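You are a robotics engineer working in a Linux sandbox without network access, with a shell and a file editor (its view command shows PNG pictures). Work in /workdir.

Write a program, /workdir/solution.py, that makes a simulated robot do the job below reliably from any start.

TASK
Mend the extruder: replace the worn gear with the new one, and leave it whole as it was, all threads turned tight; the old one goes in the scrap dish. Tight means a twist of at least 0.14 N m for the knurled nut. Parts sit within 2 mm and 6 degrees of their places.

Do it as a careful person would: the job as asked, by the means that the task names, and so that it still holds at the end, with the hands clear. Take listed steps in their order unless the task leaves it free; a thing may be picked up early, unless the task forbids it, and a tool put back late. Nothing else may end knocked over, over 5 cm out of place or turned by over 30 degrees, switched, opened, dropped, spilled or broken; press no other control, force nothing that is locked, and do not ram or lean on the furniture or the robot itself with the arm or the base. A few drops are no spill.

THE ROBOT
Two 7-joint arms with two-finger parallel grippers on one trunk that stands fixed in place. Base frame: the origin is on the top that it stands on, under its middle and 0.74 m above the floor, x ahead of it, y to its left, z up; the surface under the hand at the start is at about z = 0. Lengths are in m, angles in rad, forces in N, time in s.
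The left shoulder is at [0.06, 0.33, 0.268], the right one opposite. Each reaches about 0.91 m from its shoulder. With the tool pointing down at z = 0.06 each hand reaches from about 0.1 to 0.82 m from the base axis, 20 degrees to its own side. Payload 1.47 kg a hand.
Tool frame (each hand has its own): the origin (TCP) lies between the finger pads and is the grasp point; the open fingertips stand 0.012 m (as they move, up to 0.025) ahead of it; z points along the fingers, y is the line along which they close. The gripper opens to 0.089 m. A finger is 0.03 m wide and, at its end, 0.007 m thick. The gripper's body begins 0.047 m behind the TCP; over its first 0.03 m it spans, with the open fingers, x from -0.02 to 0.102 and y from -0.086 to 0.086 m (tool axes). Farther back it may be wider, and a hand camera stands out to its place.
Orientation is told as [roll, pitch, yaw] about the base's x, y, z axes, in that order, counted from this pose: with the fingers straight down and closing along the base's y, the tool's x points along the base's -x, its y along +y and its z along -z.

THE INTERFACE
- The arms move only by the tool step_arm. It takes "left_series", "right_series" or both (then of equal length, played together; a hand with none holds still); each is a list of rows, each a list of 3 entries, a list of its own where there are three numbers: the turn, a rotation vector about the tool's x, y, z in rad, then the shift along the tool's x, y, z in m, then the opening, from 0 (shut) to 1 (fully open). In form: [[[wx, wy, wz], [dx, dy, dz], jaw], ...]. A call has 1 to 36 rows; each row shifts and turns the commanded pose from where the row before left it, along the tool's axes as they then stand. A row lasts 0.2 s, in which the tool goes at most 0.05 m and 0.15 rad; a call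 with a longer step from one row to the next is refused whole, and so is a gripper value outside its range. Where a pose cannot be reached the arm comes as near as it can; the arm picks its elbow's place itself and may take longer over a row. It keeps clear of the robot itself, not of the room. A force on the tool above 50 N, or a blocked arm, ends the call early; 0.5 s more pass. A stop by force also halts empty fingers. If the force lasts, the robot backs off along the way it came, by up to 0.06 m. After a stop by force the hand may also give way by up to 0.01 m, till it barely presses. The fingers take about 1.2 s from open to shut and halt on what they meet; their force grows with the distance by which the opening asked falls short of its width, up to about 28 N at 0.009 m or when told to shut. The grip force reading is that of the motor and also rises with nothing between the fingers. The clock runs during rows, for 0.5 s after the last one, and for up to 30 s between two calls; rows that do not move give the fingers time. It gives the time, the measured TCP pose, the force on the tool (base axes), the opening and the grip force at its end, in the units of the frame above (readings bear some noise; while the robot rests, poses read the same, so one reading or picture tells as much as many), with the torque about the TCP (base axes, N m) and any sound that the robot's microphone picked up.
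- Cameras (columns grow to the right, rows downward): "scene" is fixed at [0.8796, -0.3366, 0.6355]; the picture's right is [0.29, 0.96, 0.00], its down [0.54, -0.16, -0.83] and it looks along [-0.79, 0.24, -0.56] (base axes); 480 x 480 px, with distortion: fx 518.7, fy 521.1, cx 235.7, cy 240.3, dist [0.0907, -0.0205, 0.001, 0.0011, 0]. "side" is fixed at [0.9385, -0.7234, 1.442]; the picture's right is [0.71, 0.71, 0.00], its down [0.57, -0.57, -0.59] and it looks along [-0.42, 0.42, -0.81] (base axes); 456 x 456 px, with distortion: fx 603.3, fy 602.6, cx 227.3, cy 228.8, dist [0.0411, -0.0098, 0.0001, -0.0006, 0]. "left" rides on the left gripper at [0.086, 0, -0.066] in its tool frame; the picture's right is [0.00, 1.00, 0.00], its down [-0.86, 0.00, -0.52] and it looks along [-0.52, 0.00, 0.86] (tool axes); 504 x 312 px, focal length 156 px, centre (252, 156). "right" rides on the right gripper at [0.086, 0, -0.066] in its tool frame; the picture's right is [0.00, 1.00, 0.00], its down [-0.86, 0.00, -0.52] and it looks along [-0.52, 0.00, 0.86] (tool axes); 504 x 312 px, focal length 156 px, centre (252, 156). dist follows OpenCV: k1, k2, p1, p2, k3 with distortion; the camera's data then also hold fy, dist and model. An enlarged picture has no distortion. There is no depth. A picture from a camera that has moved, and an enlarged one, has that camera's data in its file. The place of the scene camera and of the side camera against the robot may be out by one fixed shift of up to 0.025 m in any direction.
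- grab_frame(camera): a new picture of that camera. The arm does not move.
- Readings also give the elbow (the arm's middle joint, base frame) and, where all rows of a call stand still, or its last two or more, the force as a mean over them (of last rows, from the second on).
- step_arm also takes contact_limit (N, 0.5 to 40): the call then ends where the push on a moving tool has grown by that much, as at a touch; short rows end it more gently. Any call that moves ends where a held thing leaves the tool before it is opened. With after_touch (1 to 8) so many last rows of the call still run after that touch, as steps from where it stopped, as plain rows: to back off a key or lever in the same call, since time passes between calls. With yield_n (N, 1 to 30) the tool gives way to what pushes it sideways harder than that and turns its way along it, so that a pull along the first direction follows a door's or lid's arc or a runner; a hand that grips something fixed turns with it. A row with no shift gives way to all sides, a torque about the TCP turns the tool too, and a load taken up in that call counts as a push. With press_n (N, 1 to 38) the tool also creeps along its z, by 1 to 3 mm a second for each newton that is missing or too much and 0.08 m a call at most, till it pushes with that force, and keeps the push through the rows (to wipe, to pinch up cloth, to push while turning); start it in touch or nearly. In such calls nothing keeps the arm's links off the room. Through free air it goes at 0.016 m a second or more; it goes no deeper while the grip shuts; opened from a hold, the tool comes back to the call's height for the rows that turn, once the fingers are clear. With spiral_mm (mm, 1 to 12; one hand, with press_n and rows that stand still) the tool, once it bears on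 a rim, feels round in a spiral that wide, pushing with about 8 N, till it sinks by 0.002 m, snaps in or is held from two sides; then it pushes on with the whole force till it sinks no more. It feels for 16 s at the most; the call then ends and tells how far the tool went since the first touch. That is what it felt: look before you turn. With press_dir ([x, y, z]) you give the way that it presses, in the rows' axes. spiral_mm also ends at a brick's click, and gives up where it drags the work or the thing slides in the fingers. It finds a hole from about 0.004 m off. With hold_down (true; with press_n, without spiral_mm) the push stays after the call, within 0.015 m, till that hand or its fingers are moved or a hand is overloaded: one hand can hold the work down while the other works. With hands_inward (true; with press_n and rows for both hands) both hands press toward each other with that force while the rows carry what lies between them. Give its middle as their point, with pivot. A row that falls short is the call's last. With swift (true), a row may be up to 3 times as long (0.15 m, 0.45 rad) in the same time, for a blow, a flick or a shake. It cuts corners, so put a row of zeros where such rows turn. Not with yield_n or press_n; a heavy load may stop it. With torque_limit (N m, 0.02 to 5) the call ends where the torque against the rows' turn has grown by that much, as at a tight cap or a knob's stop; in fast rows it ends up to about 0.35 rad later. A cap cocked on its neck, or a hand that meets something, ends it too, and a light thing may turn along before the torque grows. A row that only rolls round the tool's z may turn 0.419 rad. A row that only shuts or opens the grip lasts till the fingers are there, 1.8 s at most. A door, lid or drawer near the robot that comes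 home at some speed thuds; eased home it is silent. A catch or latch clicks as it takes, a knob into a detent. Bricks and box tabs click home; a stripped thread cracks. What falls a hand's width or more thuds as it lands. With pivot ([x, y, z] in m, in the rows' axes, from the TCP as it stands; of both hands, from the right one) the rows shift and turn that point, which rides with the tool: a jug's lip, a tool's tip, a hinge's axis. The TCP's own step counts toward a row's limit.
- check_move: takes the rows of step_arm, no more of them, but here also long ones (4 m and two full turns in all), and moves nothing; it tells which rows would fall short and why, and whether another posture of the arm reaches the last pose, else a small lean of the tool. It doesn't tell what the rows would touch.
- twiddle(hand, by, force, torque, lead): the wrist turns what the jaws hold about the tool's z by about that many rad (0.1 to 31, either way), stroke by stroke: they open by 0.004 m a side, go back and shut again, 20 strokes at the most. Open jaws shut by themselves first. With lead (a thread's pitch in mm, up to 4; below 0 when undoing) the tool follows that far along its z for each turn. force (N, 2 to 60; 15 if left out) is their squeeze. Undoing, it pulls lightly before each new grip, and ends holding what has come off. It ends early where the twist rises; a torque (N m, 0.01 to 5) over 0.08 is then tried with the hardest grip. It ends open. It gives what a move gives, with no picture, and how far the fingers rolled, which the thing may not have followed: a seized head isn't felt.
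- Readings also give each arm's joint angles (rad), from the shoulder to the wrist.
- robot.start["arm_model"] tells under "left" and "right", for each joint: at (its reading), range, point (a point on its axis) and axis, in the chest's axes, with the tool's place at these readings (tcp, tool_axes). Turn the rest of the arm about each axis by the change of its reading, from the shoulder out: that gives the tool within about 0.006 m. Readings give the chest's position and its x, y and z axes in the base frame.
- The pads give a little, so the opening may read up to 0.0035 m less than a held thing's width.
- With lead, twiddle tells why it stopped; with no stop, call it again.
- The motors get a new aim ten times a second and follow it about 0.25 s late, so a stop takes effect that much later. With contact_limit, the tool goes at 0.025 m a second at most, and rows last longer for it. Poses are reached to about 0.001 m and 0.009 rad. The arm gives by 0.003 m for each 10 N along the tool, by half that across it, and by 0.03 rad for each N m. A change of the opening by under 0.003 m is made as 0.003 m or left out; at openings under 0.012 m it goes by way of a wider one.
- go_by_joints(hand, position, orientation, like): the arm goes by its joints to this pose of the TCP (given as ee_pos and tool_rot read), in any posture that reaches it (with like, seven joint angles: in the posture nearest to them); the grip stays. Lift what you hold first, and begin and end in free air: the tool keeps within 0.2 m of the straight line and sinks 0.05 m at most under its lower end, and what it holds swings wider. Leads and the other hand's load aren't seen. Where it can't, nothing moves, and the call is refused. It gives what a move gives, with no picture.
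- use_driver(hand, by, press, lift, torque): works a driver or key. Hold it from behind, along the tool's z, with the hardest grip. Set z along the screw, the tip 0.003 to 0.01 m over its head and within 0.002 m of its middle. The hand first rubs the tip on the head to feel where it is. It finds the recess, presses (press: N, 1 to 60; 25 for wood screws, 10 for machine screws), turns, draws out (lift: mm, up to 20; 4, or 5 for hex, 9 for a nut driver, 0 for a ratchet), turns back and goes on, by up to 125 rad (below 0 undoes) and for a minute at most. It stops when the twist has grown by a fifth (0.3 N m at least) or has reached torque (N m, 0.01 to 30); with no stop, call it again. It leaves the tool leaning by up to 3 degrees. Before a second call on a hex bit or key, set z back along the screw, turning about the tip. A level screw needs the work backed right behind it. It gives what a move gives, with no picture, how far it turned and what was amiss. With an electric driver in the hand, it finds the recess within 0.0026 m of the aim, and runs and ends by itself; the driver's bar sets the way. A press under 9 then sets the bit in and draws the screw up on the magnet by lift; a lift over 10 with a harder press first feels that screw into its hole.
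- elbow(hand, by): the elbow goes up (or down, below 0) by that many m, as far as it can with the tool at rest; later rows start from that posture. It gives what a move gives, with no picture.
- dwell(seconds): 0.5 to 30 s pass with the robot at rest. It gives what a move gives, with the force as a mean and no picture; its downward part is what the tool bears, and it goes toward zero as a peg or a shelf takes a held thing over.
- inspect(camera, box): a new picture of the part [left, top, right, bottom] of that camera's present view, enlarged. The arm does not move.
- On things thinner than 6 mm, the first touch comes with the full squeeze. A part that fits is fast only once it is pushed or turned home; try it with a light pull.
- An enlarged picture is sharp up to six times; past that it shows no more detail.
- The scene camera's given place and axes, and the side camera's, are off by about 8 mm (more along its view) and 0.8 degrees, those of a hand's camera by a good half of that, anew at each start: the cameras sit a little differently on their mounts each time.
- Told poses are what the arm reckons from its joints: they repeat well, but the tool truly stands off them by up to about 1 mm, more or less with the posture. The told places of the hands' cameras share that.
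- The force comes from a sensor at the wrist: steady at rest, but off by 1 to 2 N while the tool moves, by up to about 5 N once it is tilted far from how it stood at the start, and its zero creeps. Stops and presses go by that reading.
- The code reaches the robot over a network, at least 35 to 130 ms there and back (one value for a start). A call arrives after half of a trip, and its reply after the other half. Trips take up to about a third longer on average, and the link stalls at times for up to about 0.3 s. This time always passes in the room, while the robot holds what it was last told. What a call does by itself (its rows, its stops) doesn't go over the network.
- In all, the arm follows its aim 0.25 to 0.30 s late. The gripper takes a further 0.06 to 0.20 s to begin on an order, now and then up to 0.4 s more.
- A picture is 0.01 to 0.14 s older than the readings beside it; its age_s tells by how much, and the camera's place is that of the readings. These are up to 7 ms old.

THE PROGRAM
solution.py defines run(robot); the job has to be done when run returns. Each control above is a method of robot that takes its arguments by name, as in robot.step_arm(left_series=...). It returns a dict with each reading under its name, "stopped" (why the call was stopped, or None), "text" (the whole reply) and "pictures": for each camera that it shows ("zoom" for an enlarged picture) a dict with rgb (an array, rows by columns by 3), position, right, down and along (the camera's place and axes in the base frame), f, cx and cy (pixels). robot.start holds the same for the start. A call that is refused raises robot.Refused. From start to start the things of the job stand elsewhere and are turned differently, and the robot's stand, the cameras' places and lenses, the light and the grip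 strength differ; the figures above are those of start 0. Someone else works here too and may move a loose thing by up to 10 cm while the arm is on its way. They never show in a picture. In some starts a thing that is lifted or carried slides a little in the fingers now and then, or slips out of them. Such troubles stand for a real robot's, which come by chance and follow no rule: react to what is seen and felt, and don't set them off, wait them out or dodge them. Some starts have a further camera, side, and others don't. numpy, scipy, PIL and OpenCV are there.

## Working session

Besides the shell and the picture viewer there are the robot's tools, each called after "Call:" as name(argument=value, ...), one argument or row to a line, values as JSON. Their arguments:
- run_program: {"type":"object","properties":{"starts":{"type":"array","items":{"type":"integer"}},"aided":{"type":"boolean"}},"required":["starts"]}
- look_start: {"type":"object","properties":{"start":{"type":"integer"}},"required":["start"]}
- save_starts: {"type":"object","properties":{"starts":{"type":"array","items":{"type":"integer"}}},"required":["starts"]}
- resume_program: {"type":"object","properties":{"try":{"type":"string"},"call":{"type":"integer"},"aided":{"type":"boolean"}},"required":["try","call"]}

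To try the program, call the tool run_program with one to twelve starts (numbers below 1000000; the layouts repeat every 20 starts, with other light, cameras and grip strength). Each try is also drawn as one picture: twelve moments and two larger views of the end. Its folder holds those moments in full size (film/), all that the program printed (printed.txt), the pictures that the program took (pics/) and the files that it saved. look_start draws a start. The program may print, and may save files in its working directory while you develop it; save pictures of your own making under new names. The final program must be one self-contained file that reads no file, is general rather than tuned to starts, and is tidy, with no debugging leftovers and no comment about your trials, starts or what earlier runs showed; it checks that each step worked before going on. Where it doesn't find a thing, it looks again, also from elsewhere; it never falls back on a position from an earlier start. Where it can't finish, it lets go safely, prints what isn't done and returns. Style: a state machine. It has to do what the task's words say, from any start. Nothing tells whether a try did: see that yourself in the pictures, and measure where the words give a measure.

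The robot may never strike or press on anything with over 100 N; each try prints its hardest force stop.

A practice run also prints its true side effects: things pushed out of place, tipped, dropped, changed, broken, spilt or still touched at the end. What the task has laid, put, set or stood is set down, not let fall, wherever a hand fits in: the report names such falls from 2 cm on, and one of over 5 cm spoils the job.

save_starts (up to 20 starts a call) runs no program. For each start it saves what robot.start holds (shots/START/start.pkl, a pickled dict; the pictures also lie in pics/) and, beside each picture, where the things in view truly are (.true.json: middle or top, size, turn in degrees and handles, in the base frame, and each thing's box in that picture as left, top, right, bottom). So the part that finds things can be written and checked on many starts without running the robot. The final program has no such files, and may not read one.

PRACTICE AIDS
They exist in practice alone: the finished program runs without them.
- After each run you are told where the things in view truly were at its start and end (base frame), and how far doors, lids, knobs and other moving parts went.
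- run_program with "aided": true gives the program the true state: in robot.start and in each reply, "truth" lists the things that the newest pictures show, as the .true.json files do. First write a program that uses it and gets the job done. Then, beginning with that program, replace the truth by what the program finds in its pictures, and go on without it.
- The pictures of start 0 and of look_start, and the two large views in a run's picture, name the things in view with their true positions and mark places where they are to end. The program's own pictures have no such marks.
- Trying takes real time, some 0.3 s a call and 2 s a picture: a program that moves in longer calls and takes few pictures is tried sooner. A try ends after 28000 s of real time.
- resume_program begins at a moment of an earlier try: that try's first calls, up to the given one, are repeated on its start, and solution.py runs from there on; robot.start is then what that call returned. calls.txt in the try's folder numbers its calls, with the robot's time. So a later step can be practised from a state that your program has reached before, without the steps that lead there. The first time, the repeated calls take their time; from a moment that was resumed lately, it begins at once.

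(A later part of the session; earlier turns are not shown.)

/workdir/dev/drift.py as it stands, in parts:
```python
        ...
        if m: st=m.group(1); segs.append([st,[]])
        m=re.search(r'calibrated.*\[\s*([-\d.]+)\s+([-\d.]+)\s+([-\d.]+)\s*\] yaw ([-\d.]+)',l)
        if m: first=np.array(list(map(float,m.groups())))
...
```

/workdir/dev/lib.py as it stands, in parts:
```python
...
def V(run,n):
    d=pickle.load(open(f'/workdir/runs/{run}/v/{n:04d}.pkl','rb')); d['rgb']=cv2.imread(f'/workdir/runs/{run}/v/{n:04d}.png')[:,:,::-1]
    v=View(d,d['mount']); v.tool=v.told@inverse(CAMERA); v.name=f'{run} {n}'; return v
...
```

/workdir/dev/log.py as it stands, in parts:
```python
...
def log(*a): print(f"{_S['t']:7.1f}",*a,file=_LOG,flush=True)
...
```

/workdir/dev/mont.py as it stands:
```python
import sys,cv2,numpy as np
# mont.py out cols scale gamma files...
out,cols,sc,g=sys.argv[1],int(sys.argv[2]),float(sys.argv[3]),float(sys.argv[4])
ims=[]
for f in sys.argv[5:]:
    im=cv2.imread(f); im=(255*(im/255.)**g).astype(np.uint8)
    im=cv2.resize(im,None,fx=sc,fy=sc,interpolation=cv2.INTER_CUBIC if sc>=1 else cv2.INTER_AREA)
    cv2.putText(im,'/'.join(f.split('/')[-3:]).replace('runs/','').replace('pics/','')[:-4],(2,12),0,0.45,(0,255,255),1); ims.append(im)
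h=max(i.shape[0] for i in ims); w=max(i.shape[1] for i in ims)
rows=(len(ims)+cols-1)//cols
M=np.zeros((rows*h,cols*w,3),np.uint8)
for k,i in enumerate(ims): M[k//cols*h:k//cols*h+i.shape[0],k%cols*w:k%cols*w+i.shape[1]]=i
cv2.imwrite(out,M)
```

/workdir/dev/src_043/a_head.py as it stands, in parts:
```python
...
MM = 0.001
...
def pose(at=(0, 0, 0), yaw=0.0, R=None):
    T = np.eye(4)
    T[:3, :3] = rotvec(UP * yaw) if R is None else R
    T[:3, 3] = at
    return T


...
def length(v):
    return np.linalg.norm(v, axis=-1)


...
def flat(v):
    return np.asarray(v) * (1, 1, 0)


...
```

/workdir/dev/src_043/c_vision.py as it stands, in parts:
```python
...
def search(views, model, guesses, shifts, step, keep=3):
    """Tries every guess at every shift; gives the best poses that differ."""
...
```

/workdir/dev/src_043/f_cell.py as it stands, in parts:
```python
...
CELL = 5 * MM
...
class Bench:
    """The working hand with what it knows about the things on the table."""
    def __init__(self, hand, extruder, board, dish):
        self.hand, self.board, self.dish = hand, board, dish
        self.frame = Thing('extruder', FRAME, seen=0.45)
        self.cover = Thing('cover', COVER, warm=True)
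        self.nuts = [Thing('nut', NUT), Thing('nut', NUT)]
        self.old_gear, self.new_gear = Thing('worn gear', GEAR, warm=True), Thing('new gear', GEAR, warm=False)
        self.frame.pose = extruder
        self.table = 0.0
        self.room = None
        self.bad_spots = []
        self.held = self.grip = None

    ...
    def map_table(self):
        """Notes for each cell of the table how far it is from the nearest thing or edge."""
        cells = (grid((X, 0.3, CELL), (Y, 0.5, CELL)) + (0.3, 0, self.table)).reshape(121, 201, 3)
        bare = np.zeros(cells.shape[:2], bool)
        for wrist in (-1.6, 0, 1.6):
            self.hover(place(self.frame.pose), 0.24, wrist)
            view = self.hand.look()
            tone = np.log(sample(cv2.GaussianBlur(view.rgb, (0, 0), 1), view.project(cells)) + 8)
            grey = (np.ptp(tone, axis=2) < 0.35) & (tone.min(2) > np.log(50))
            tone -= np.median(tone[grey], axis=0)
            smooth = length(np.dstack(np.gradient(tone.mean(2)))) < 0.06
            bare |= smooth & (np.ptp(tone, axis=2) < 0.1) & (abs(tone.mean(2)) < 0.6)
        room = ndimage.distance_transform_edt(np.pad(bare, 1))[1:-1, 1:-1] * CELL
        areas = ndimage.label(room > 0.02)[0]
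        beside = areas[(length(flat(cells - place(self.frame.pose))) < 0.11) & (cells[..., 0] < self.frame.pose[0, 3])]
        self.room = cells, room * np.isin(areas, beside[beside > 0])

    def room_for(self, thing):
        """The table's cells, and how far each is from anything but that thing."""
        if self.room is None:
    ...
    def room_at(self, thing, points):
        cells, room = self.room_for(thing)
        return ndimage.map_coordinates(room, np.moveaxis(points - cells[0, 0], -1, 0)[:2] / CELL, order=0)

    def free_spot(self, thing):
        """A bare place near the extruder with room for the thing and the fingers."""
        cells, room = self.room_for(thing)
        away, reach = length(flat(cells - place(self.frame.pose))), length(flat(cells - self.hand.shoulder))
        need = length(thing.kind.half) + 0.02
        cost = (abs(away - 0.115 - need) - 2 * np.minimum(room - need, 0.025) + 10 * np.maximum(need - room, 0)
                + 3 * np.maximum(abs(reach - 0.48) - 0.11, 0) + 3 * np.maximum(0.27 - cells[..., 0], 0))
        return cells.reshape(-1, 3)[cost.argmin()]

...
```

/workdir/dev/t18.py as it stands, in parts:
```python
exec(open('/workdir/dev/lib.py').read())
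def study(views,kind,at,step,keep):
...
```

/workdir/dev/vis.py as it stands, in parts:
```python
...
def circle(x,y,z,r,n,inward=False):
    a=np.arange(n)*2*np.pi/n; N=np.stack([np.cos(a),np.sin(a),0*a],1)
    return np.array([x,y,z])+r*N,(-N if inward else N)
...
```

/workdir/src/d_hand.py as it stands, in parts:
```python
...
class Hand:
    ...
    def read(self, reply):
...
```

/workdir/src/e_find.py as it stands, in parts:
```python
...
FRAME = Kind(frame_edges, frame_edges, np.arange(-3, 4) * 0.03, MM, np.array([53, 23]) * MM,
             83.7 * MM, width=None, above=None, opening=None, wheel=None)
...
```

```bash
cd /workdir && dev/lg 047_start46 316 505 140 | grep -vE "STATE recover" | awk '!/ \. / || /stopped|thud/' | sed 's/stopped in row//'
```

```text
 316.7 accept cover v46 True q0.92 [264.23 -45.47 83.42] yaw 0.3 tilt [0.2 0.1]
 320.7 grip cover v47 True q0.92 [ -0.13 -0.3 -16.88] yaw 179.9 tilt [-0.3 0.8] | at [264.32 -44.97 104.32]
 320.7 spot cover [ 0.51 -0.33 -0.0001]
 323.3 . r [ 391.1 -121.6 144.6] y-3.13 wr-0.68 q3 -0.66 ex0.09 F [ 0.7 0.2 -0.2] Tz -0.02 w 0.0005  5 (right hand): the held 
 323.3 TROUBLE park_cover Trouble(' 5 (right hand): the held thing left the tool; the commanded pose is now the measured one')
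 327.1 STATE park_cover 0 min elbow x -0.011
 327.9 detect COVER v48 q0.24 [ 406.43 -130.2 131.12] yaw 0.3 tilt [0.5 1.8]
 327.9 accept cover v48 False q0.24 [ 406.43 -130.2 131.12] yaw 0.3 tilt [0.5 1.8]
 327.9 HUNT cover [ 0.3913 -0.1213 0.1277]
 329.6 detect COVER v50 q0.91 [ 367.81 -134.34 19.72] yaw 155.8 tilt [0.6 0.2]
 329.6 accept cover v50 True q0.91 [ 367.81 -134.34 19.72] yaw 155.8 tilt [0.6 0.2]
 334.0 accept cover v51 True q0.98 [ 368.17 -133.8 20.69] yaw -24.0 tilt [0. 0.1]
 341.5 accept cover v52 True q0.94 [ 368.38 -133.77 20.74] yaw -24.0 tilt [ 0.2 -0.1]
 346.3 TROUBLE park_cover Trouble('the cover has slipped out')
 352.9 STATE park_cover 0 min elbow x -0.011
 353.7 detect COVER v53 q0.61 [ 369.54 -137.5 31.9 ] yaw -23.2 tilt [-7.7 2. ]
 353.7 accept cover v53 True q0.61 [ 369.54 -137.5 31.9 ] yaw -23.2 tilt [-7.7 2. ]
 361.4 detect COVER v54 q0.52 [ 368.68 -137.32 27.14] yaw -22.3 tilt [1.5 0.8]
 361.4 accept cover v54 False q0.52 [ 368.68 -137.32 27.14] yaw -22.3 tilt [1.5 0.8]
 361.4 TROUBLE park_cover Trouble('the cover does not stand between the fingers')
 367.4 STATE park_cover 0 min elbow x -0.011
 368.2 detect COVER v55 q0.98 [ 367.03 -135.48 20.71] yaw -22.6 tilt [-0.2 -0.3]
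 368.2 accept cover v55 True q0.98 [ 367.03 -135.48 20.71] yaw -22.6 tilt [-0.2 -0.3]
 379.4 . r [ 357.9 -140. 45. ] y-2.62 wr-0.04 q3 -0.76 ex0.10 F [ 0.2 -0.2 1.1] Tz 0.01 w 0.0  12 (right hand): FORCE 
 386.4 TROUBLE park_cover Trouble('the cover lay hemmed in')
 391.6 STATE park_cover 0 min elbow x -0.011
 393.6 detect COVER v56 q0.29 [378.96 -71.96 19.15] yaw -19.9 tilt [7. 1.8]
 393.6 accept cover v56 False q0.29 [378.96 -71.96 19.15] yaw -19.9 tilt [7. 1.8]
 393.6 HUNT cover [ 0.367 -0.0705 0.0207]
 396.1 detect COVER v58 q0.85 [ 375.43 -118.28 17.96] yaw 160.3 tilt [ 6.2 19.6]
 396.1 accept cover v58 True q0.85 [ 375.43 -118.28 17.96] yaw 160.3 tilt [ 6.2 19.6]
 404.1 accept cover v59 True q0.97 [ 375.06 -117.69 17.88] yaw -19.7 tilt [10.1 27.5]
 412.5 accept cover v60 True q0.92 [ 375.29 -117.6 18.15] yaw -19.7 tilt [10.1 27.2]
 415.1 TROUBLE park_cover Trouble('the fingers closed to 29 mm, not on the cover')
 422.1 STATE park_cover 0 min elbow x -0.011
 423.9 detect COVER v61 q0.98 [ 381.91 -107.54 14.34] yaw -19.4 tilt [ 6.3 17.2]
 423.9 accept cover v61 True q0.98 [ 381.91 -107.54 14.34] yaw -19.4 tilt [ 6.3 17.2]
 434.7 . r [ 384.1 -106.8 44.3] y-2.62 wr-0.03 q3 -0.64 ex0.11 F [0.9 0.5 0.5] Tz 0.0 w 0.0  10 (right hand): FORCE 
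 441.7 TROUBLE park_cover Trouble('the cover lay hemmed in')
 446.7 STATE park_cover 0 min elbow x -0.011
 449.1 detect COVER v62 q0.24 [370.24 -50.61 12.96] yaw -18.0 tilt [-6.8 -2.9]
 449.1 accept cover v62 False q0.24 [370.24 -50.61 12.96] yaw -18.0 tilt [-6.8 -2.9]
 449.1 HUNT cover [ 0.3819 -0.0425 0.0143]
 451.7 detect COVER v64 q1.00 [386.12 -72.42 7.4 ] yaw 161.3 tilt [0.1 0.1]
 451.7 accept cover v64 True q1.00 [386.12 -72.42 7.4 ] yaw 161.3 tilt [0.1 0.1]
 459.8 accept cover v65 True q1.00 [385.93 -72.3 7.66] yaw -18.6 tilt [0.1 0.2]
 468.2 accept cover v66 True q0.94 [386.18 -72.31 7.89] yaw -18.7 tilt [0.3 0.2]
 473.0 grip cover v67 True q0.96 [ 0.14 -0.31 -17.36] yaw -180.0 tilt [-0.3 -0.3] | at [386.61 -71.58 27.87]
 473.0 spot cover [ 0.495 -0.415 -0.0001]
 481.1 grip cover v68 True q0.89 [ 0.16 -0.32 -17.38] yaw -180.0 tilt [-0.2 -0.1] | at [ 494.91 -414. 42.75]
 484.7 grip cover v69 True q0.94 [ 0.14 -0.33 -17.35] yaw 180.0 tilt [-0.2 -0. ] | at [ 495.32 -415.73 -1.77]
 484.7 TROUBLE park_cover Trouble('nothing bears the cover there')
 490.6 STATE park_cover 0 min elbow x -0.011
 490.6 spot cover [ 0.33 -0.205 -0.0001]
 496.8 grip cover v70 True q0.96 [ 0.25 -0.3 -17.41] yaw -180.0 tilt [-0.2 -0.1] | at [ 330.58 -205.15 43.5 ]
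 500.3 . r [ 331. -204.7 24.3] y2.81 wr-0.92 q3 -0.81 ex0.10 F [0.9 0.1 1.1] Tz -0.01 w 0.046  14 (right hand): FORCE 
 503.1 accept cover v71 True q0.96 [ 330.78 -204.2 7.4 ] yaw -18.6 tilt [0.3 0.1]
 503.1 STATE scrap_gear 0 min elbow x -0.011
```

```bash
cd /workdir && R=runs/047_start46; ls $R/room*; python3 dev/mont.py dev/m.png 3 1 1 $R/v/0014.png $R/v/0015.png $R/v/0049.png $R/v/0051.png $R/v/0053.png $R/v/0068.png; dev/lg 047_start46 334 353 150; python3 - <<'E'
import cv2,glob
im=cv2.imread(sorted(glob.glob('/workdir/runs/047_start46/room*'))[0]); cv2.imwrite('/workdir/dev/m2.png',cv2.resize(im[::-1,::-1],None,fx=4,fy=4,interpolation=0))
E
```

```text
runs/047_start46/room16.png
 334.0 . r [ 367. -134.9 144.7] y2.72 wr-1.13 q3 -0.54 ex0.07 F [ 0.3 -0.1 0.1] Tz 0.0 w 0.0676 
 334.0 accept cover v51 True q0.98 [ 368.17 -133.8 20.69] yaw -24.0 tilt [0. 0.1]
 335.1 . r [ 367. -134.9 144.8] y2.72 wr-1.13 q3 -0.54 ex0.07 F [0.5 0.1 0.1] Tz -0.01 w 0.0595 
 335.9 . r [ 368.3 -133.2 144.8] y2.73 wr-1.13 q3 -0.53 ex0.07 F [ 0.5 0. -0.1] Tz 0.0 w 0.0595 
 339.7 . r [ 368.3 -134.9 63.1] y2.72 wr-1.01 q3 -0.56 ex0.10 F [0.4 0. 0.3] Tz -0.01 w 0.0595 
 341.5 . r [ 367.7 -133. 38.4] y2.72 wr-0.94 q3 -0.54 ex0.11 F [0.5 0. 0.2] Tz 0.0 w 0.0595 
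 341.5 accept cover v52 True q0.94 [ 368.38 -133.77 20.74] yaw -24.0 tilt [ 0.2 -0.1]
 342.4 . r [ 368.9 -134.2 37.4] y2.72 wr-0.93 q3 -0.54 ex0.11 F [0.3 0.1 0.2] Tz -0.01 w 0.0595 
 344.3 . r [ 368.8 -134. 37.4] y2.72 wr-0.93 q3 -0.54 ex0.11 F [0.2 0.2 0.1] Tz -0.01 w 0.046 
 346.3 . r [ 368.7 -133.5 57.5] y2.72 wr-0.99 q3 -0.55 ex0.10 F [0.4 0.2 0. ] Tz -0.01 w 0.0403 
 346.3 TROUBLE park_cover Trouble('the cover has slipped out')
 346.3 STATE recover 0 min elbow x -0.011
 347.5 . r [ 368.7 -133.5 57.4] y2.72 wr-0.99 q3 -0.55 ex0.10 F [0.4 0.2 0. ] Tz -0.01 w 0.0595 
 348.7 . r [ 368.7 -133.5 57.4] y2.72 wr-0.99 q3 -0.55 ex0.10 F [0.2 0.2 0.1] Tz -0.01 w 0.0676 
 352.9 . r [ 368.2 -134.1 146.1] y2.72 wr-1.13 q3 -0.55 ex0.07 F [ 0.5 0.1 -0.1] Tz -0.01 w 0.0676 
 352.9 STATE park_cover 0 min elbow x -0.011
```

View /workdir/dev/m.png

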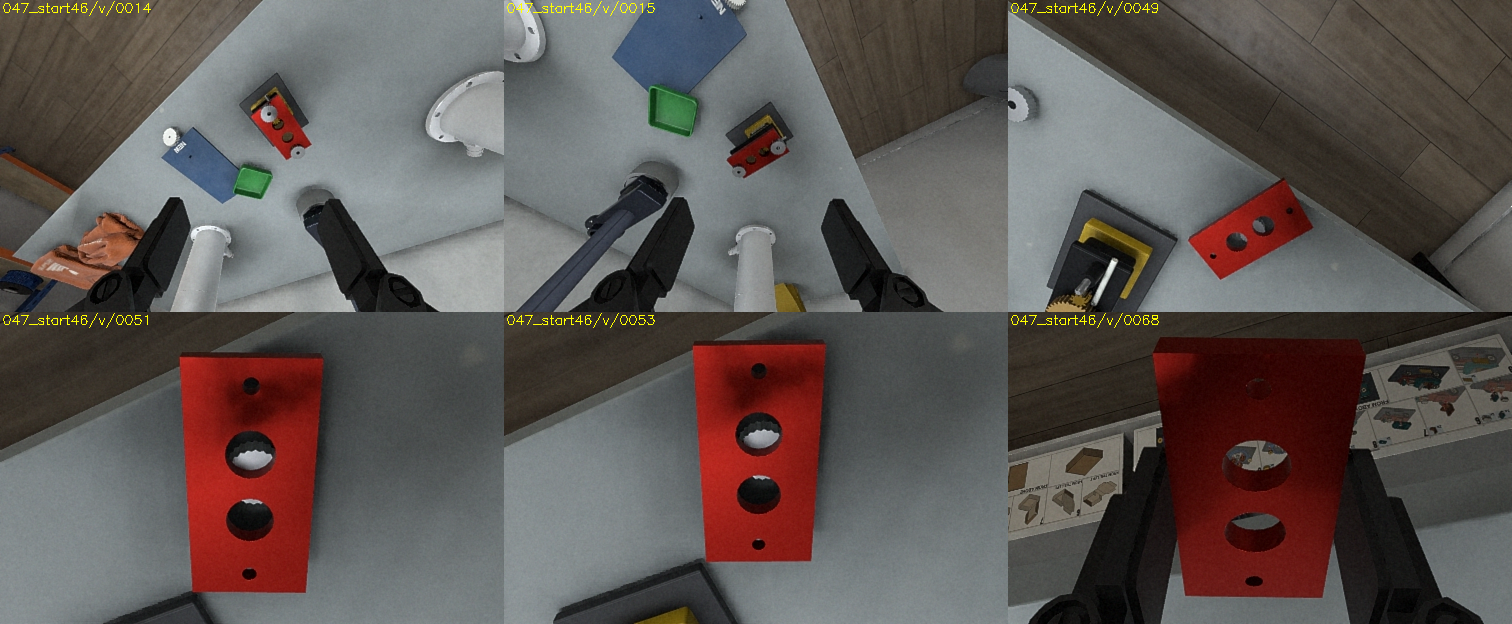

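View /workdir/runs/047_start46/film.png

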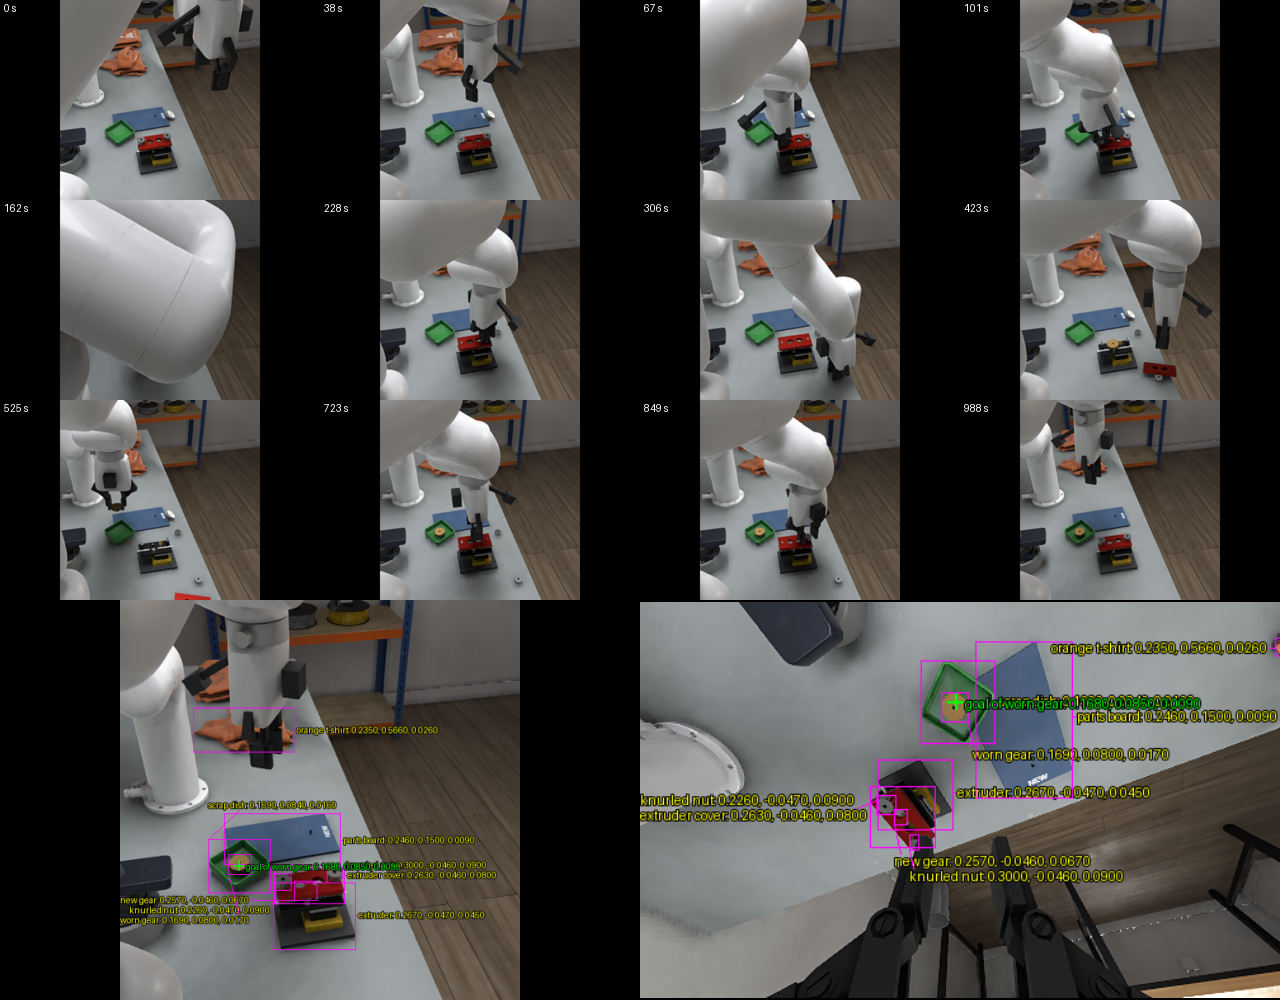

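```bash
cd /workdir && cat dev/lib.py; cat > dev/e12.py <<'E'
import sys,re,glob,cv2,numpy as np
tiles=[]
for run in sorted(sum((glob.glob('/workdir/runs/'+a) for a in sys.argv[1:]),[])):
    f=sorted(glob.glob(run+'/room*'))
    if not f: continue
    im=cv2.imread(f[0]); L=open(run+'/log.txt').read()
    im=cv2.resize(im,None,fx=2,fy=2,interpolation=0)
    px=lambda x,y:(int((y+.5)*400),int(x*400))
    for n,x,y in re.findall(r'spot (\w+)[ \w]*\[\s*([-\d.]+)\s+([-\d.]+)',L): cv2.circle(im,px(float(x),float(y)),5,(0,0,255) if n=='cover' else (255,0,0),2)
    m=re.search(r'calibrated.*\[\s*([-\d.]+)\s+([-\d.]+)\s+([-\d.]+)\s*\] yaw',L); cv2.circle(im,px(float(m[1])/1000,float(m[2])/1000),8,(0,255,0),-1)
    im=im[::-1,::-1].copy(); cv2.putText(im,run[-11:],(4,14),0,.5,(0,255,255),1); tiles.append(cv2.copyMakeBorder(im,1,1,1,1,0,value=(255,255,0)))
while len(tiles)%4: tiles.append(tiles[0]*0)
cv2.imwrite('/workdir/dev/m2.png',np.vstack([np.hstack(tiles[i:i+4]) for i in range(0,len(tiles),4)]))
E
python3 dev/e12.py '047*' '043*'
```

```text
import glob,pickle,time,json,sys
for _f in sorted(glob.glob('/workdir/src/[a-e]_*.py')): exec(compile(open(_f).read(),_f,'exec'))
np.set_printoptions(precision=4,suppress=True,linewidth=200)
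_fix=pickle.load(open('/workdir/dev/cal0.pkl','rb'))[0]; M0=pose(_fix[3:6],R=rotvec(_fix[:3]))
def L(f,M=None):
    pic=pickle.load(open('/workdir/runs/'+f+'.pkl','rb')); v=View(pic,M0 if M is None else M); v.tool=pic.get('tool'); v.name=f; return v
def draw(view,model,T,sc=1.2,tag=''):
    im=cv2.resize(np.clip(255*(view.rgb/255)**0.7,0,255).astype(np.uint8)[:,:,::-1],None,fx=sc,fy=sc,interpolation=cv2.INTER_CUBIC)
    if model is not None:
        m=view.match(model,T,1.5); e=m.misfit(T)[0]
        for uv,col in ((view.outline(model,T)[1],(255,0,255)),(view.project(apply(T,m.points[abs(e)<0.8])),(0,255,0))):
            for u in uv:
                if abs(u).max()<5000: cv2.circle(im,tuple(int(x) for x in np.round(((u+0.5)*sc-0.5)*16)),14,col,-1,cv2.LINE_AA,4)
    cv2.putText(im,getattr(view,'name','')+' '+tag,(2,12),0,0.45,(0,255,255),1)
    return im
def sheet(ims,cols,out='/workdir/dev/m.png'):
    h=max(i.shape[0] for i in ims); w=max(i.shape[1] for i in ims); rows=(len(ims)+cols-1)//cols
    M=np.zeros((rows*h,cols*w,3),np.uint8)
    for k,i in enumerate(ims): M[k//cols*h:k//cols*h+i.shape[0],k%cols*w:k%cols*w+i.shape[1]]=i
    cv2.imwrite(out,M)
def ps(T): return f"{np.round(place(T)*1000,2)} yaw {np.degrees(heading(T)):.2f} tilt {np.round(np.degrees(T[:2,2]),2)}"
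def V(run,n):
    d=pickle.load(open(f'/workdir/runs/{run}/v/{n:04d}.pkl','rb')); d['rgb']=cv2.imread(f'/workdir/runs/{run}/v/{n:04d}.png')[:,:,::-1]
    v=View(d,d['mount']); v.tool=v.told@inverse(CAMERA); v.name=f'{run} {n}'; return v
def axis(T): return f"c {np.round(apply(T,(0,0,-0.005))*1000,1)} tilt {np.degrees(tilt(T)):.0f} dir {np.degrees(np.arctan2(T[1,2],T[0,2])):.0f}"
```

View /workdir/dev/m2.png

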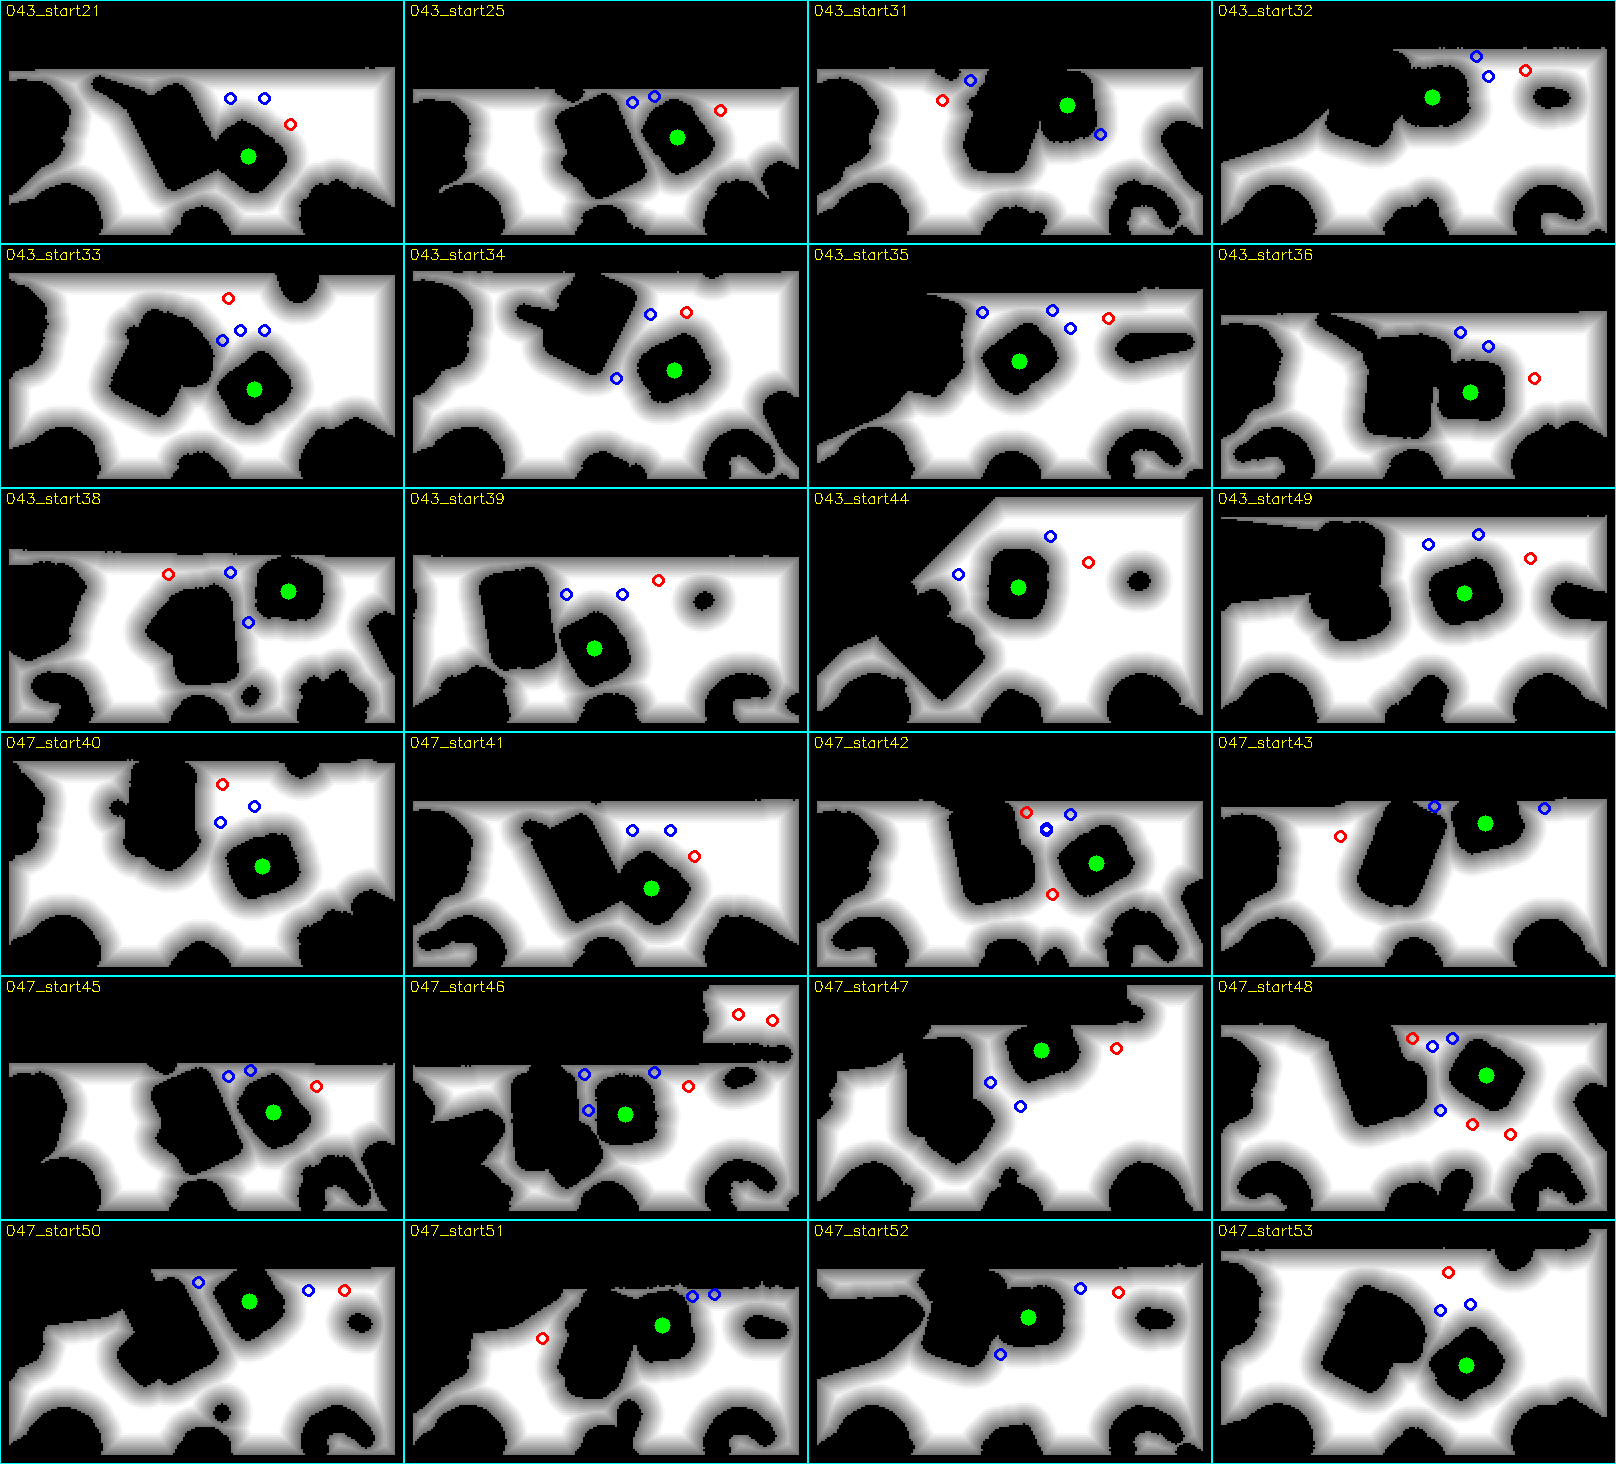

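```bash
cd /workdir && python3 - <<'E'
p='src/f_cell.py'; s=open(p).read()
s=s.replace('''        self.room = None
        self.bad_spots = []''','''        self.room = self.inland = None
        self.bad_spots = []''')
s=s.replace('''        """Notes for each cell of the table how far it is from the nearest thing or edge."""''','''        """Notes for each cell of the table how far it is from anything else, and how far from the table's edge."""''')
s=s.replace('''        self.room = cells, room * np.isin(areas, beside[beside > 0])
''','''        self.room = cells, room * np.isin(areas, beside[beside > 0])
        beyond = ndimage.distance_transform_edt(np.pad(self.room[1] == 0, ((0, 30), (0, 0)), constant_values=True))
        self.inland = ndimage.distance_transform_edt(beyond * CELL < 0.14)[:-30] * CELL - 0.12
''')
s=s.replace('''        """A bare place near the extruder with room for the thing and the fingers."""''','''        """A bare place near the extruder, well in from the edge, with room for the thing and the fingers."""''')
s=s.replace('''        cost = (abs(away - 0.115 - need) - 2 * np.minimum(room - need, 0.025) + 10 * np.maximum(need - room, 0)
                + 3 * np.maximum(abs(reach - 0.48) - 0.11, 0) + 3 * np.maximum(0.27 - cells[..., 0], 0))
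''','''        cost = (abs(away - 0.115 - need) + 3 * np.maximum(away - 0.27, 0) - 2.5 * np.minimum(self.inland, 0.1)
                - 2 * np.minimum(room - need, 0.025) + 10 * np.maximum(need - room, 0)
                + 4 * np.maximum(abs(reach - 0.48) - 0.11, 0) + 3 * np.maximum(0.24 - cells[..., 0], 0))
''')
open(p,'w').write(s)
E
cat > dev/e13.py <<'E'
exec(open('/workdir/dev/lib.py').read()); exec(open('/workdir/src/f_cell.py').read())
import re
tiles=[]
for run in sorted(sum((glob.glob('/workdir/runs/'+a) for a in sys.argv[1:]),[])):
    f=sorted(glob.glob(run+'/room*'),key=lambda s:int(re.findall(r'room(\d+)',s)[0]))
    n=int(re.findall(r'room(\d+)',f[0])[0]); Lg=open(run+'/log.txt').read(); name=run.split('/')[-1]
    m=re.search(r'calibrated.*\[\s*([-\d.]+)\s+([-\d.]+)\s+([-\d.]+)\s*\] yaw ([-\d.]+)',Lg); T=pose(np.array([float(m[i]) for i in (1,2,3)])*MM,np.radians(float(m[4])))
    side=re.findall(r' \. (\w) ',Lg)[-1]; sg=1 if side=='l' else -1
    vs=iter([V(name,k) for k in (n-2,n-1,n)])
    class H: shoulder=np.array([.06,.33*sg,.268]); other_shoulder=np.array([.06,-.33*sg,.268]); look=lambda s:next(vs)
    b=Bench(H(),T,T,None); b.hover=lambda *a:None; b.table=T[2,3]-FRAME.height; b.cover.pose=T; b.map_table()
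    im=np.clip(b.room[1]*2500+60*(b.room[1]>0),0,255).astype(np.uint8); im=np.dstack([im,im,im]); im[abs(b.inland-.1)<.003]=(0,160,255); im[abs(b.inland)<.003]=(0,90,200)
    im=cv2.resize(im,None,fx=2,fy=2,interpolation=0); px=lambda x,y:(int((y+.5)*400),int(x*400)); out=[]
    for t in (*b.nuts,b.cover):
        s=b.free_spot(t); r=b.room_at(t,s[None])[0]; t.pose=pose(s); cv2.circle(im,px(*s[:2]),5,(0,0,255) if t is b.cover else (255,0,0),2)
        out.append(f'[{s[0]:.2f} {s[1]:5.2f}] rm{r*1000:.0f} in{b.inland[round(s[0]/CELL),round((s[1]+.5)/CELL)]*1000:.0f} re{length(flat(s-H.shoulder))*1000:.0f}')
    print(name[-2:],side,*out)
    cv2.circle(im,px(*T[:2,3]),8,(0,255,0),-1)
    im=im[::-1,::-1].copy(); cv2.putText(im,name[-2:]+side,(4,14),0,.5,(0,255,255),1); tiles.append(cv2.copyMakeBorder(im,1,1,1,1,0,value=(255,255,0)))
while len(tiles)%4: tiles.append(tiles[0]*0)
cv2.imwrite('/workdir/dev/m2.png',np.vstack([np.hstack(tiles[i:i+4]) for i in range(0,len(tiles),4)]))
E
python3 dev/e13.py '047*' '043*'
```

```text
21 l [0.35 -0.04] rm76 in100 re474 [0.35 -0.18] rm94 in100 re587 [0.28 -0.24] rm73 in170 re606
25 l [0.30 -0.07] rm40 in100 re466 [0.25 -0.09] rm34 in150 re456 [0.13 -0.14] rm71 in263 re470
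31 l [0.24 -0.23] rm60 in210 re588 [0.24 -0.08] rm42 in172 re448 [0.20 -0.15] rm72 in233 re503
32 r [0.40 -0.18] rm72 in100 re370 [0.24  0.03] rm63 in163 re398 [0.42 -0.27] rm73 in78 re370
33 l [0.39 -0.10] rm87 in160 re538 [0.38 -0.17] rm61 in172 re591 [0.45 -0.02] rm80 in100 re524
34 l [0.26 -0.02] rm64 in290 re403 [0.43 -0.12] rm72 in115 re586 [0.18 -0.07] rm75 in365 re419
35 r [0.40 -0.14] rm75 in100 re387 [0.24  0.11] rm60 in106 re475 [0.40  0.07] rm71 in100 re521
36 l [0.35 -0.18] rm60 in100 re587 [0.35 -0.12] rm46 in100 re531 [0.24 -0.28] rm75 in139 re636
38 l [0.24 -0.12] rm63 in215 re489 [0.24 -0.20] rm58 in215 re560 [0.39 -0.09] rm70 in68 re534
39 r [0.34 -0.04] rm86 in110 re403 [0.34  0.09] rm75 in105 re508 [0.36 -0.12] rm73 in85 re367
44 r [0.50 -0.07] rm73 in100 re511 [0.42 -0.15] rm81 in180 re400 [0.39  0.12] rm85 in99 re555
49 r [0.28  0.01] rm65 in265 re412 [0.43  0.00] rm85 in120 re496 [0.44 -0.28] rm110 in105 re388
40 l [0.42 -0.13] rm98 in130 re584 [0.25  0.00] rm71 in300 re381 [0.42 -0.04] rm75 in130 re513
41 l [0.35 -0.04] rm72 in100 re470 [0.35 -0.18] rm94 in100 re587 [0.27 -0.24] rm74 in175 re605
42 l [0.35 -0.08] rm71 in100 re502 [0.24 -0.10] rm55 in210 re462 [0.39 -0.15] rm65 in60 re582
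43 r [0.34 -0.09] rm35 in110 re369 [0.28 -0.07] rm35 in165 re348 [0.36 -0.38] rm95 in94 re309
45 l [0.30 -0.07] rm40 in100 re469 [0.24 -0.09] rm34 in160 re459 [0.13 -0.14] rm74 in275 re475
46 r [0.30  0.05] rm40 in100 re449 [0.25  0.04] rm35 in150 re420 [0.33 -0.21] rm75 in100 re293
47 r [0.32  0.03] rm67 in185 re441 [0.41 -0.23] rm70 in95 re370 [0.24 -0.01] rm72 in259 re363
48 l [0.24 -0.09] rm96 in260 re452 [0.40 -0.06] rm61 in100 re514 [0.21 -0.24] rm85 in290 re589
50 r [0.42 -0.27] rm80 in75 re371 [0.31 -0.06] rm47 in190 re372 [0.42 -0.36] rm79 in75 re366
51 r [0.31  0.12] rm47 in99 re519 [0.26  0.13] rm35 in138 re502 [0.38 -0.30] rm75 in70 re321
52 r [0.40 -0.18] rm70 in100 re370 [0.24  0.03] rm63 in250 re398 [0.42 -0.28] rm78 in79 re369
53 l [0.38 -0.07] rm72 in172 re508 [0.40 -0.14] rm61 in155 re577 [0.45 -0.01] rm73 in100 re517
```

View /workdir/dev/m2.png

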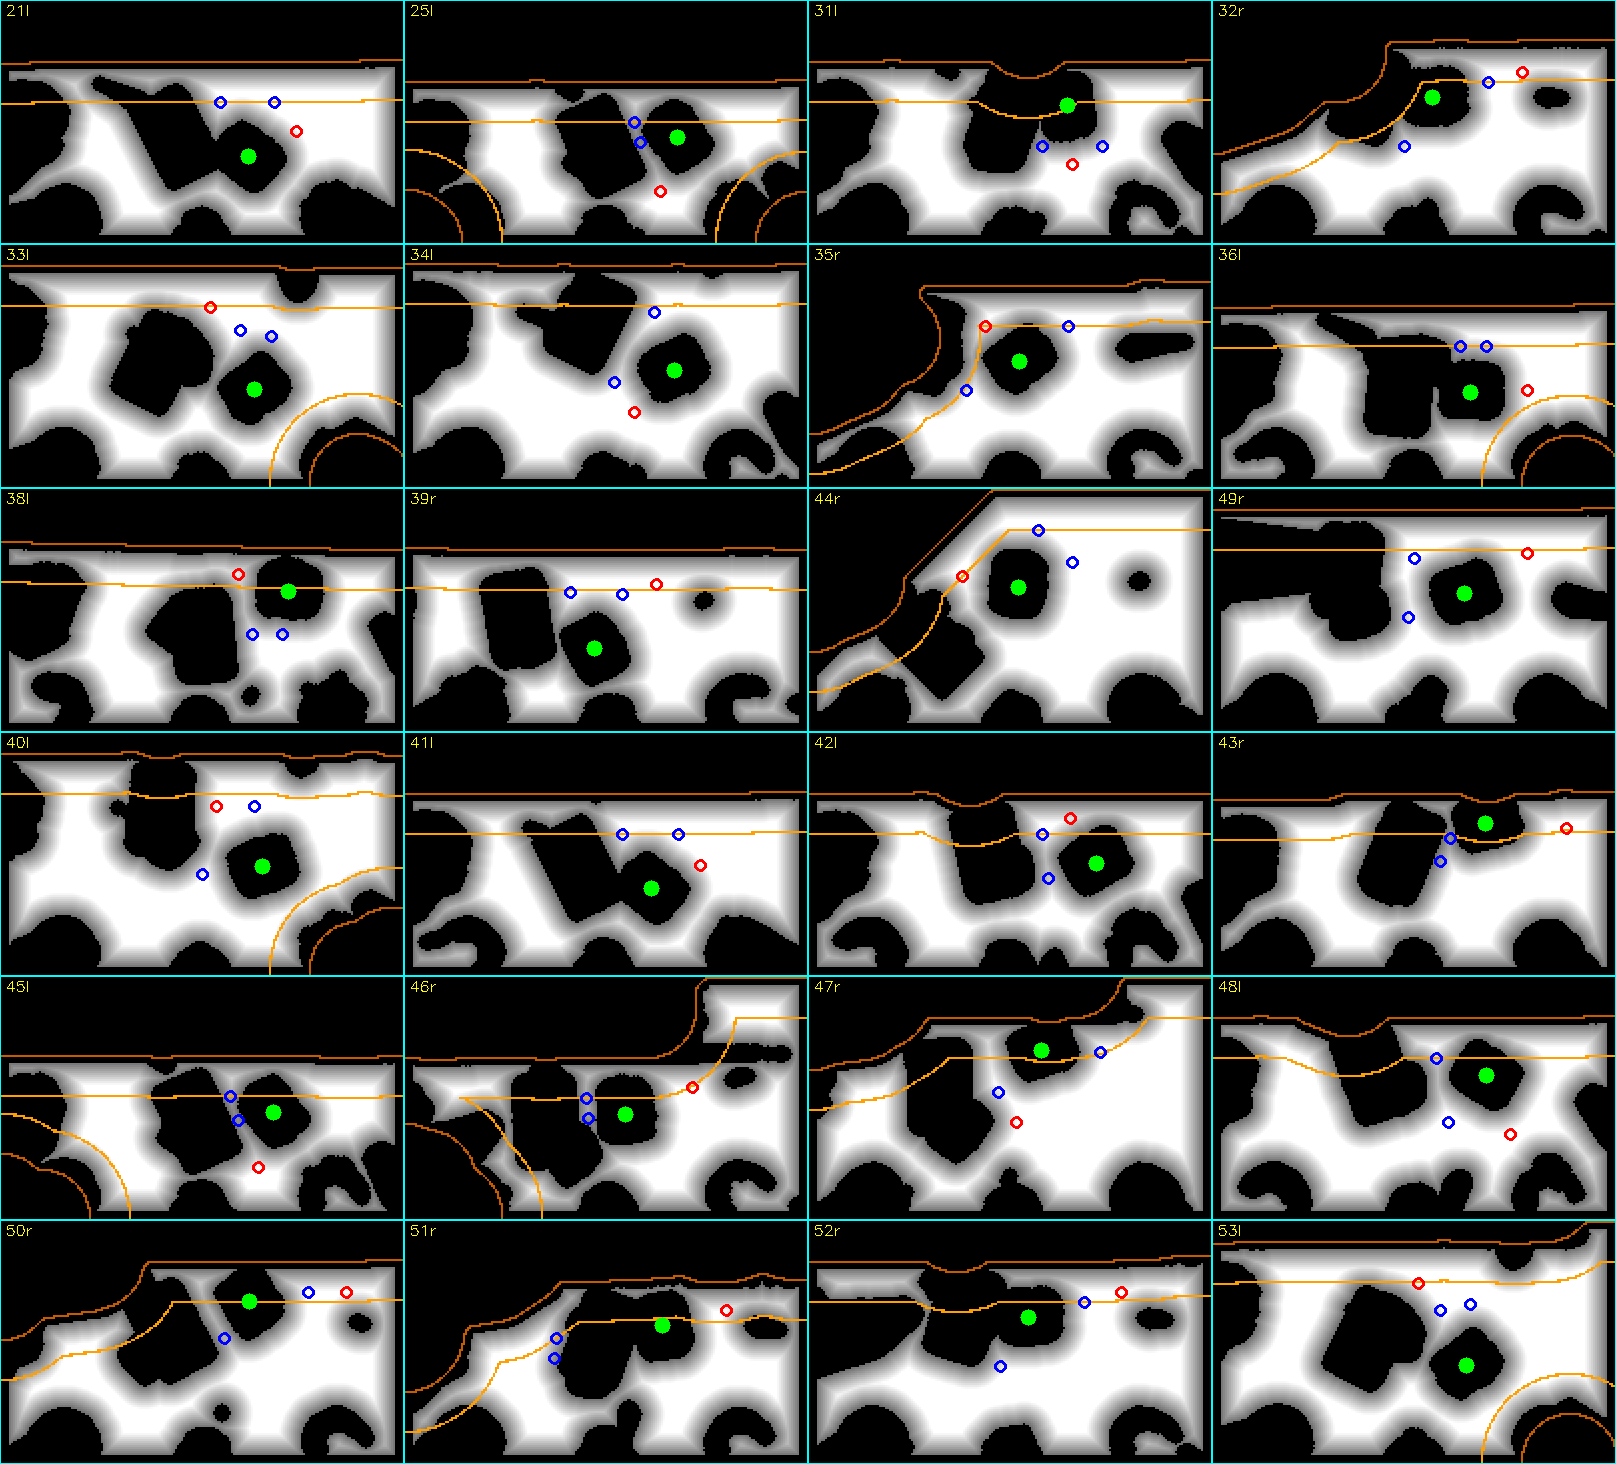

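```bash
cd /workdir && sed -i 's/- 2.5 \* np.minimum(self.inland, 0.1)/- 2 * np.minimum(self.inland, 0.08)/; s/3 \* np.maximum(0.24 - cells\[..., 0\], 0))/4 * np.maximum(0.26 - cells[..., 0], 0))/' src/f_cell.py && python3 dev/e13.py '047*' '043*'
```

```text
21 l [0.35 -0.04] rm76 in100 re474 [0.36 -0.14] rm76 in85 re556 [0.31 -0.21] rm73 in140 re591
25 l [0.32 -0.07] rm47 in80 re477 [0.27 -0.07] rm34 in130 re456 [0.32 -0.29] rm72 in80 re672
31 l [0.26 -0.23] rm42 in190 re590 [0.26 -0.07] rm35 in157 re449 [0.20 -0.16] rm76 in234 re508
32 r [0.41 -0.18] rm76 in85 re383 [0.26  0.02] rm56 in150 re403 [0.42 -0.28] rm75 in79 re369
33 l [0.39 -0.10] rm87 in160 re538 [0.38 -0.17] rm61 in172 re591 [0.46 -0.02] rm90 in85 re535
34 l [0.26 -0.02] rm64 in290 re403 [0.43 -0.12] rm72 in115 re586 [0.37 -0.08] rm60 in180 re514
35 r [0.40 -0.14] rm75 in100 re387 [0.42  0.07] rm61 in80 re538 [0.42 -0.24] rm82 in80 re371
36 l [0.37 -0.17] rm78 in80 re588 [0.38 -0.10] rm49 in75 re537 [0.26 -0.28] rm75 in158 re642
38 l [0.38 -0.09] rm60 in79 re524 [0.26 -0.12] rm60 in195 re492 [0.40  0.04] rm65 in65 re443
39 r [0.34 -0.04] rm86 in110 re403 [0.34  0.09] rm75 in105 re508 [0.37 -0.13] rm79 in80 re369
44 r [0.50 -0.07] rm73 in100 re511 [0.40  0.12] rm81 in82 re571 [0.43 -0.19] rm117 in170 re396
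49 r [0.28  0.01] rm65 in265 re412 [0.43  0.00] rm85 in120 re496 [0.44 -0.28] rm110 in105 re388
40 l [0.42 -0.13] rm98 in130 re584 [0.38 -0.04] rm76 in175 re486 [0.47 -0.05] rm79 in80 re559
41 l [0.36 -0.16] rm90 in90 re575 [0.36 -0.07] rm79 in90 re496 [0.29 -0.22] rm73 in155 re598
42 l [0.36 -0.09] rm88 in85 re519 [0.30 -0.09] rm50 in150 re479 [0.39 -0.17] rm63 in60 re595
43 r [0.34 -0.09] rm35 in110 re369 [0.28 -0.07] rm35 in165 re348 [0.39 -0.38] rm74 in74 re328
45 l [0.33 -0.07] rm47 in80 re480 [0.27 -0.07] rm32 in130 re459 [0.33 -0.29] rm72 in78 re670
46 r [0.32  0.05] rm45 in80 re460 [0.26  0.05] rm40 in140 re429 [0.33 -0.17] rm74 in81 re314
47 r [0.32  0.03] rm67 in185 re441 [0.43 -0.23] rm72 in81 re385 [0.43 -0.32] rm79 in128 re370
48 l [0.42 -0.04] rm64 in80 re516 [0.27 -0.06] rm61 in235 re441 [0.23 -0.14] rm71 in265 re506
50 r [0.42 -0.27] rm80 in75 re371 [0.42  0.00] rm49 in80 re488 [0.43 -0.35] rm75 in70 re371
51 r [0.32  0.12] rm49 in95 re522 [0.41 -0.23] rm40 in37 re370 [0.38 -0.30] rm72 in70 re321
52 r [0.41 -0.18] rm72 in90 re379 [0.26  0.02] rm57 in233 re403 [0.42 -0.28] rm80 in80 re368
53 l [0.38 -0.07] rm72 in172 re508 [0.40 -0.14] rm61 in155 re577 [0.47 -0.09] rm77 in82 re583
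```

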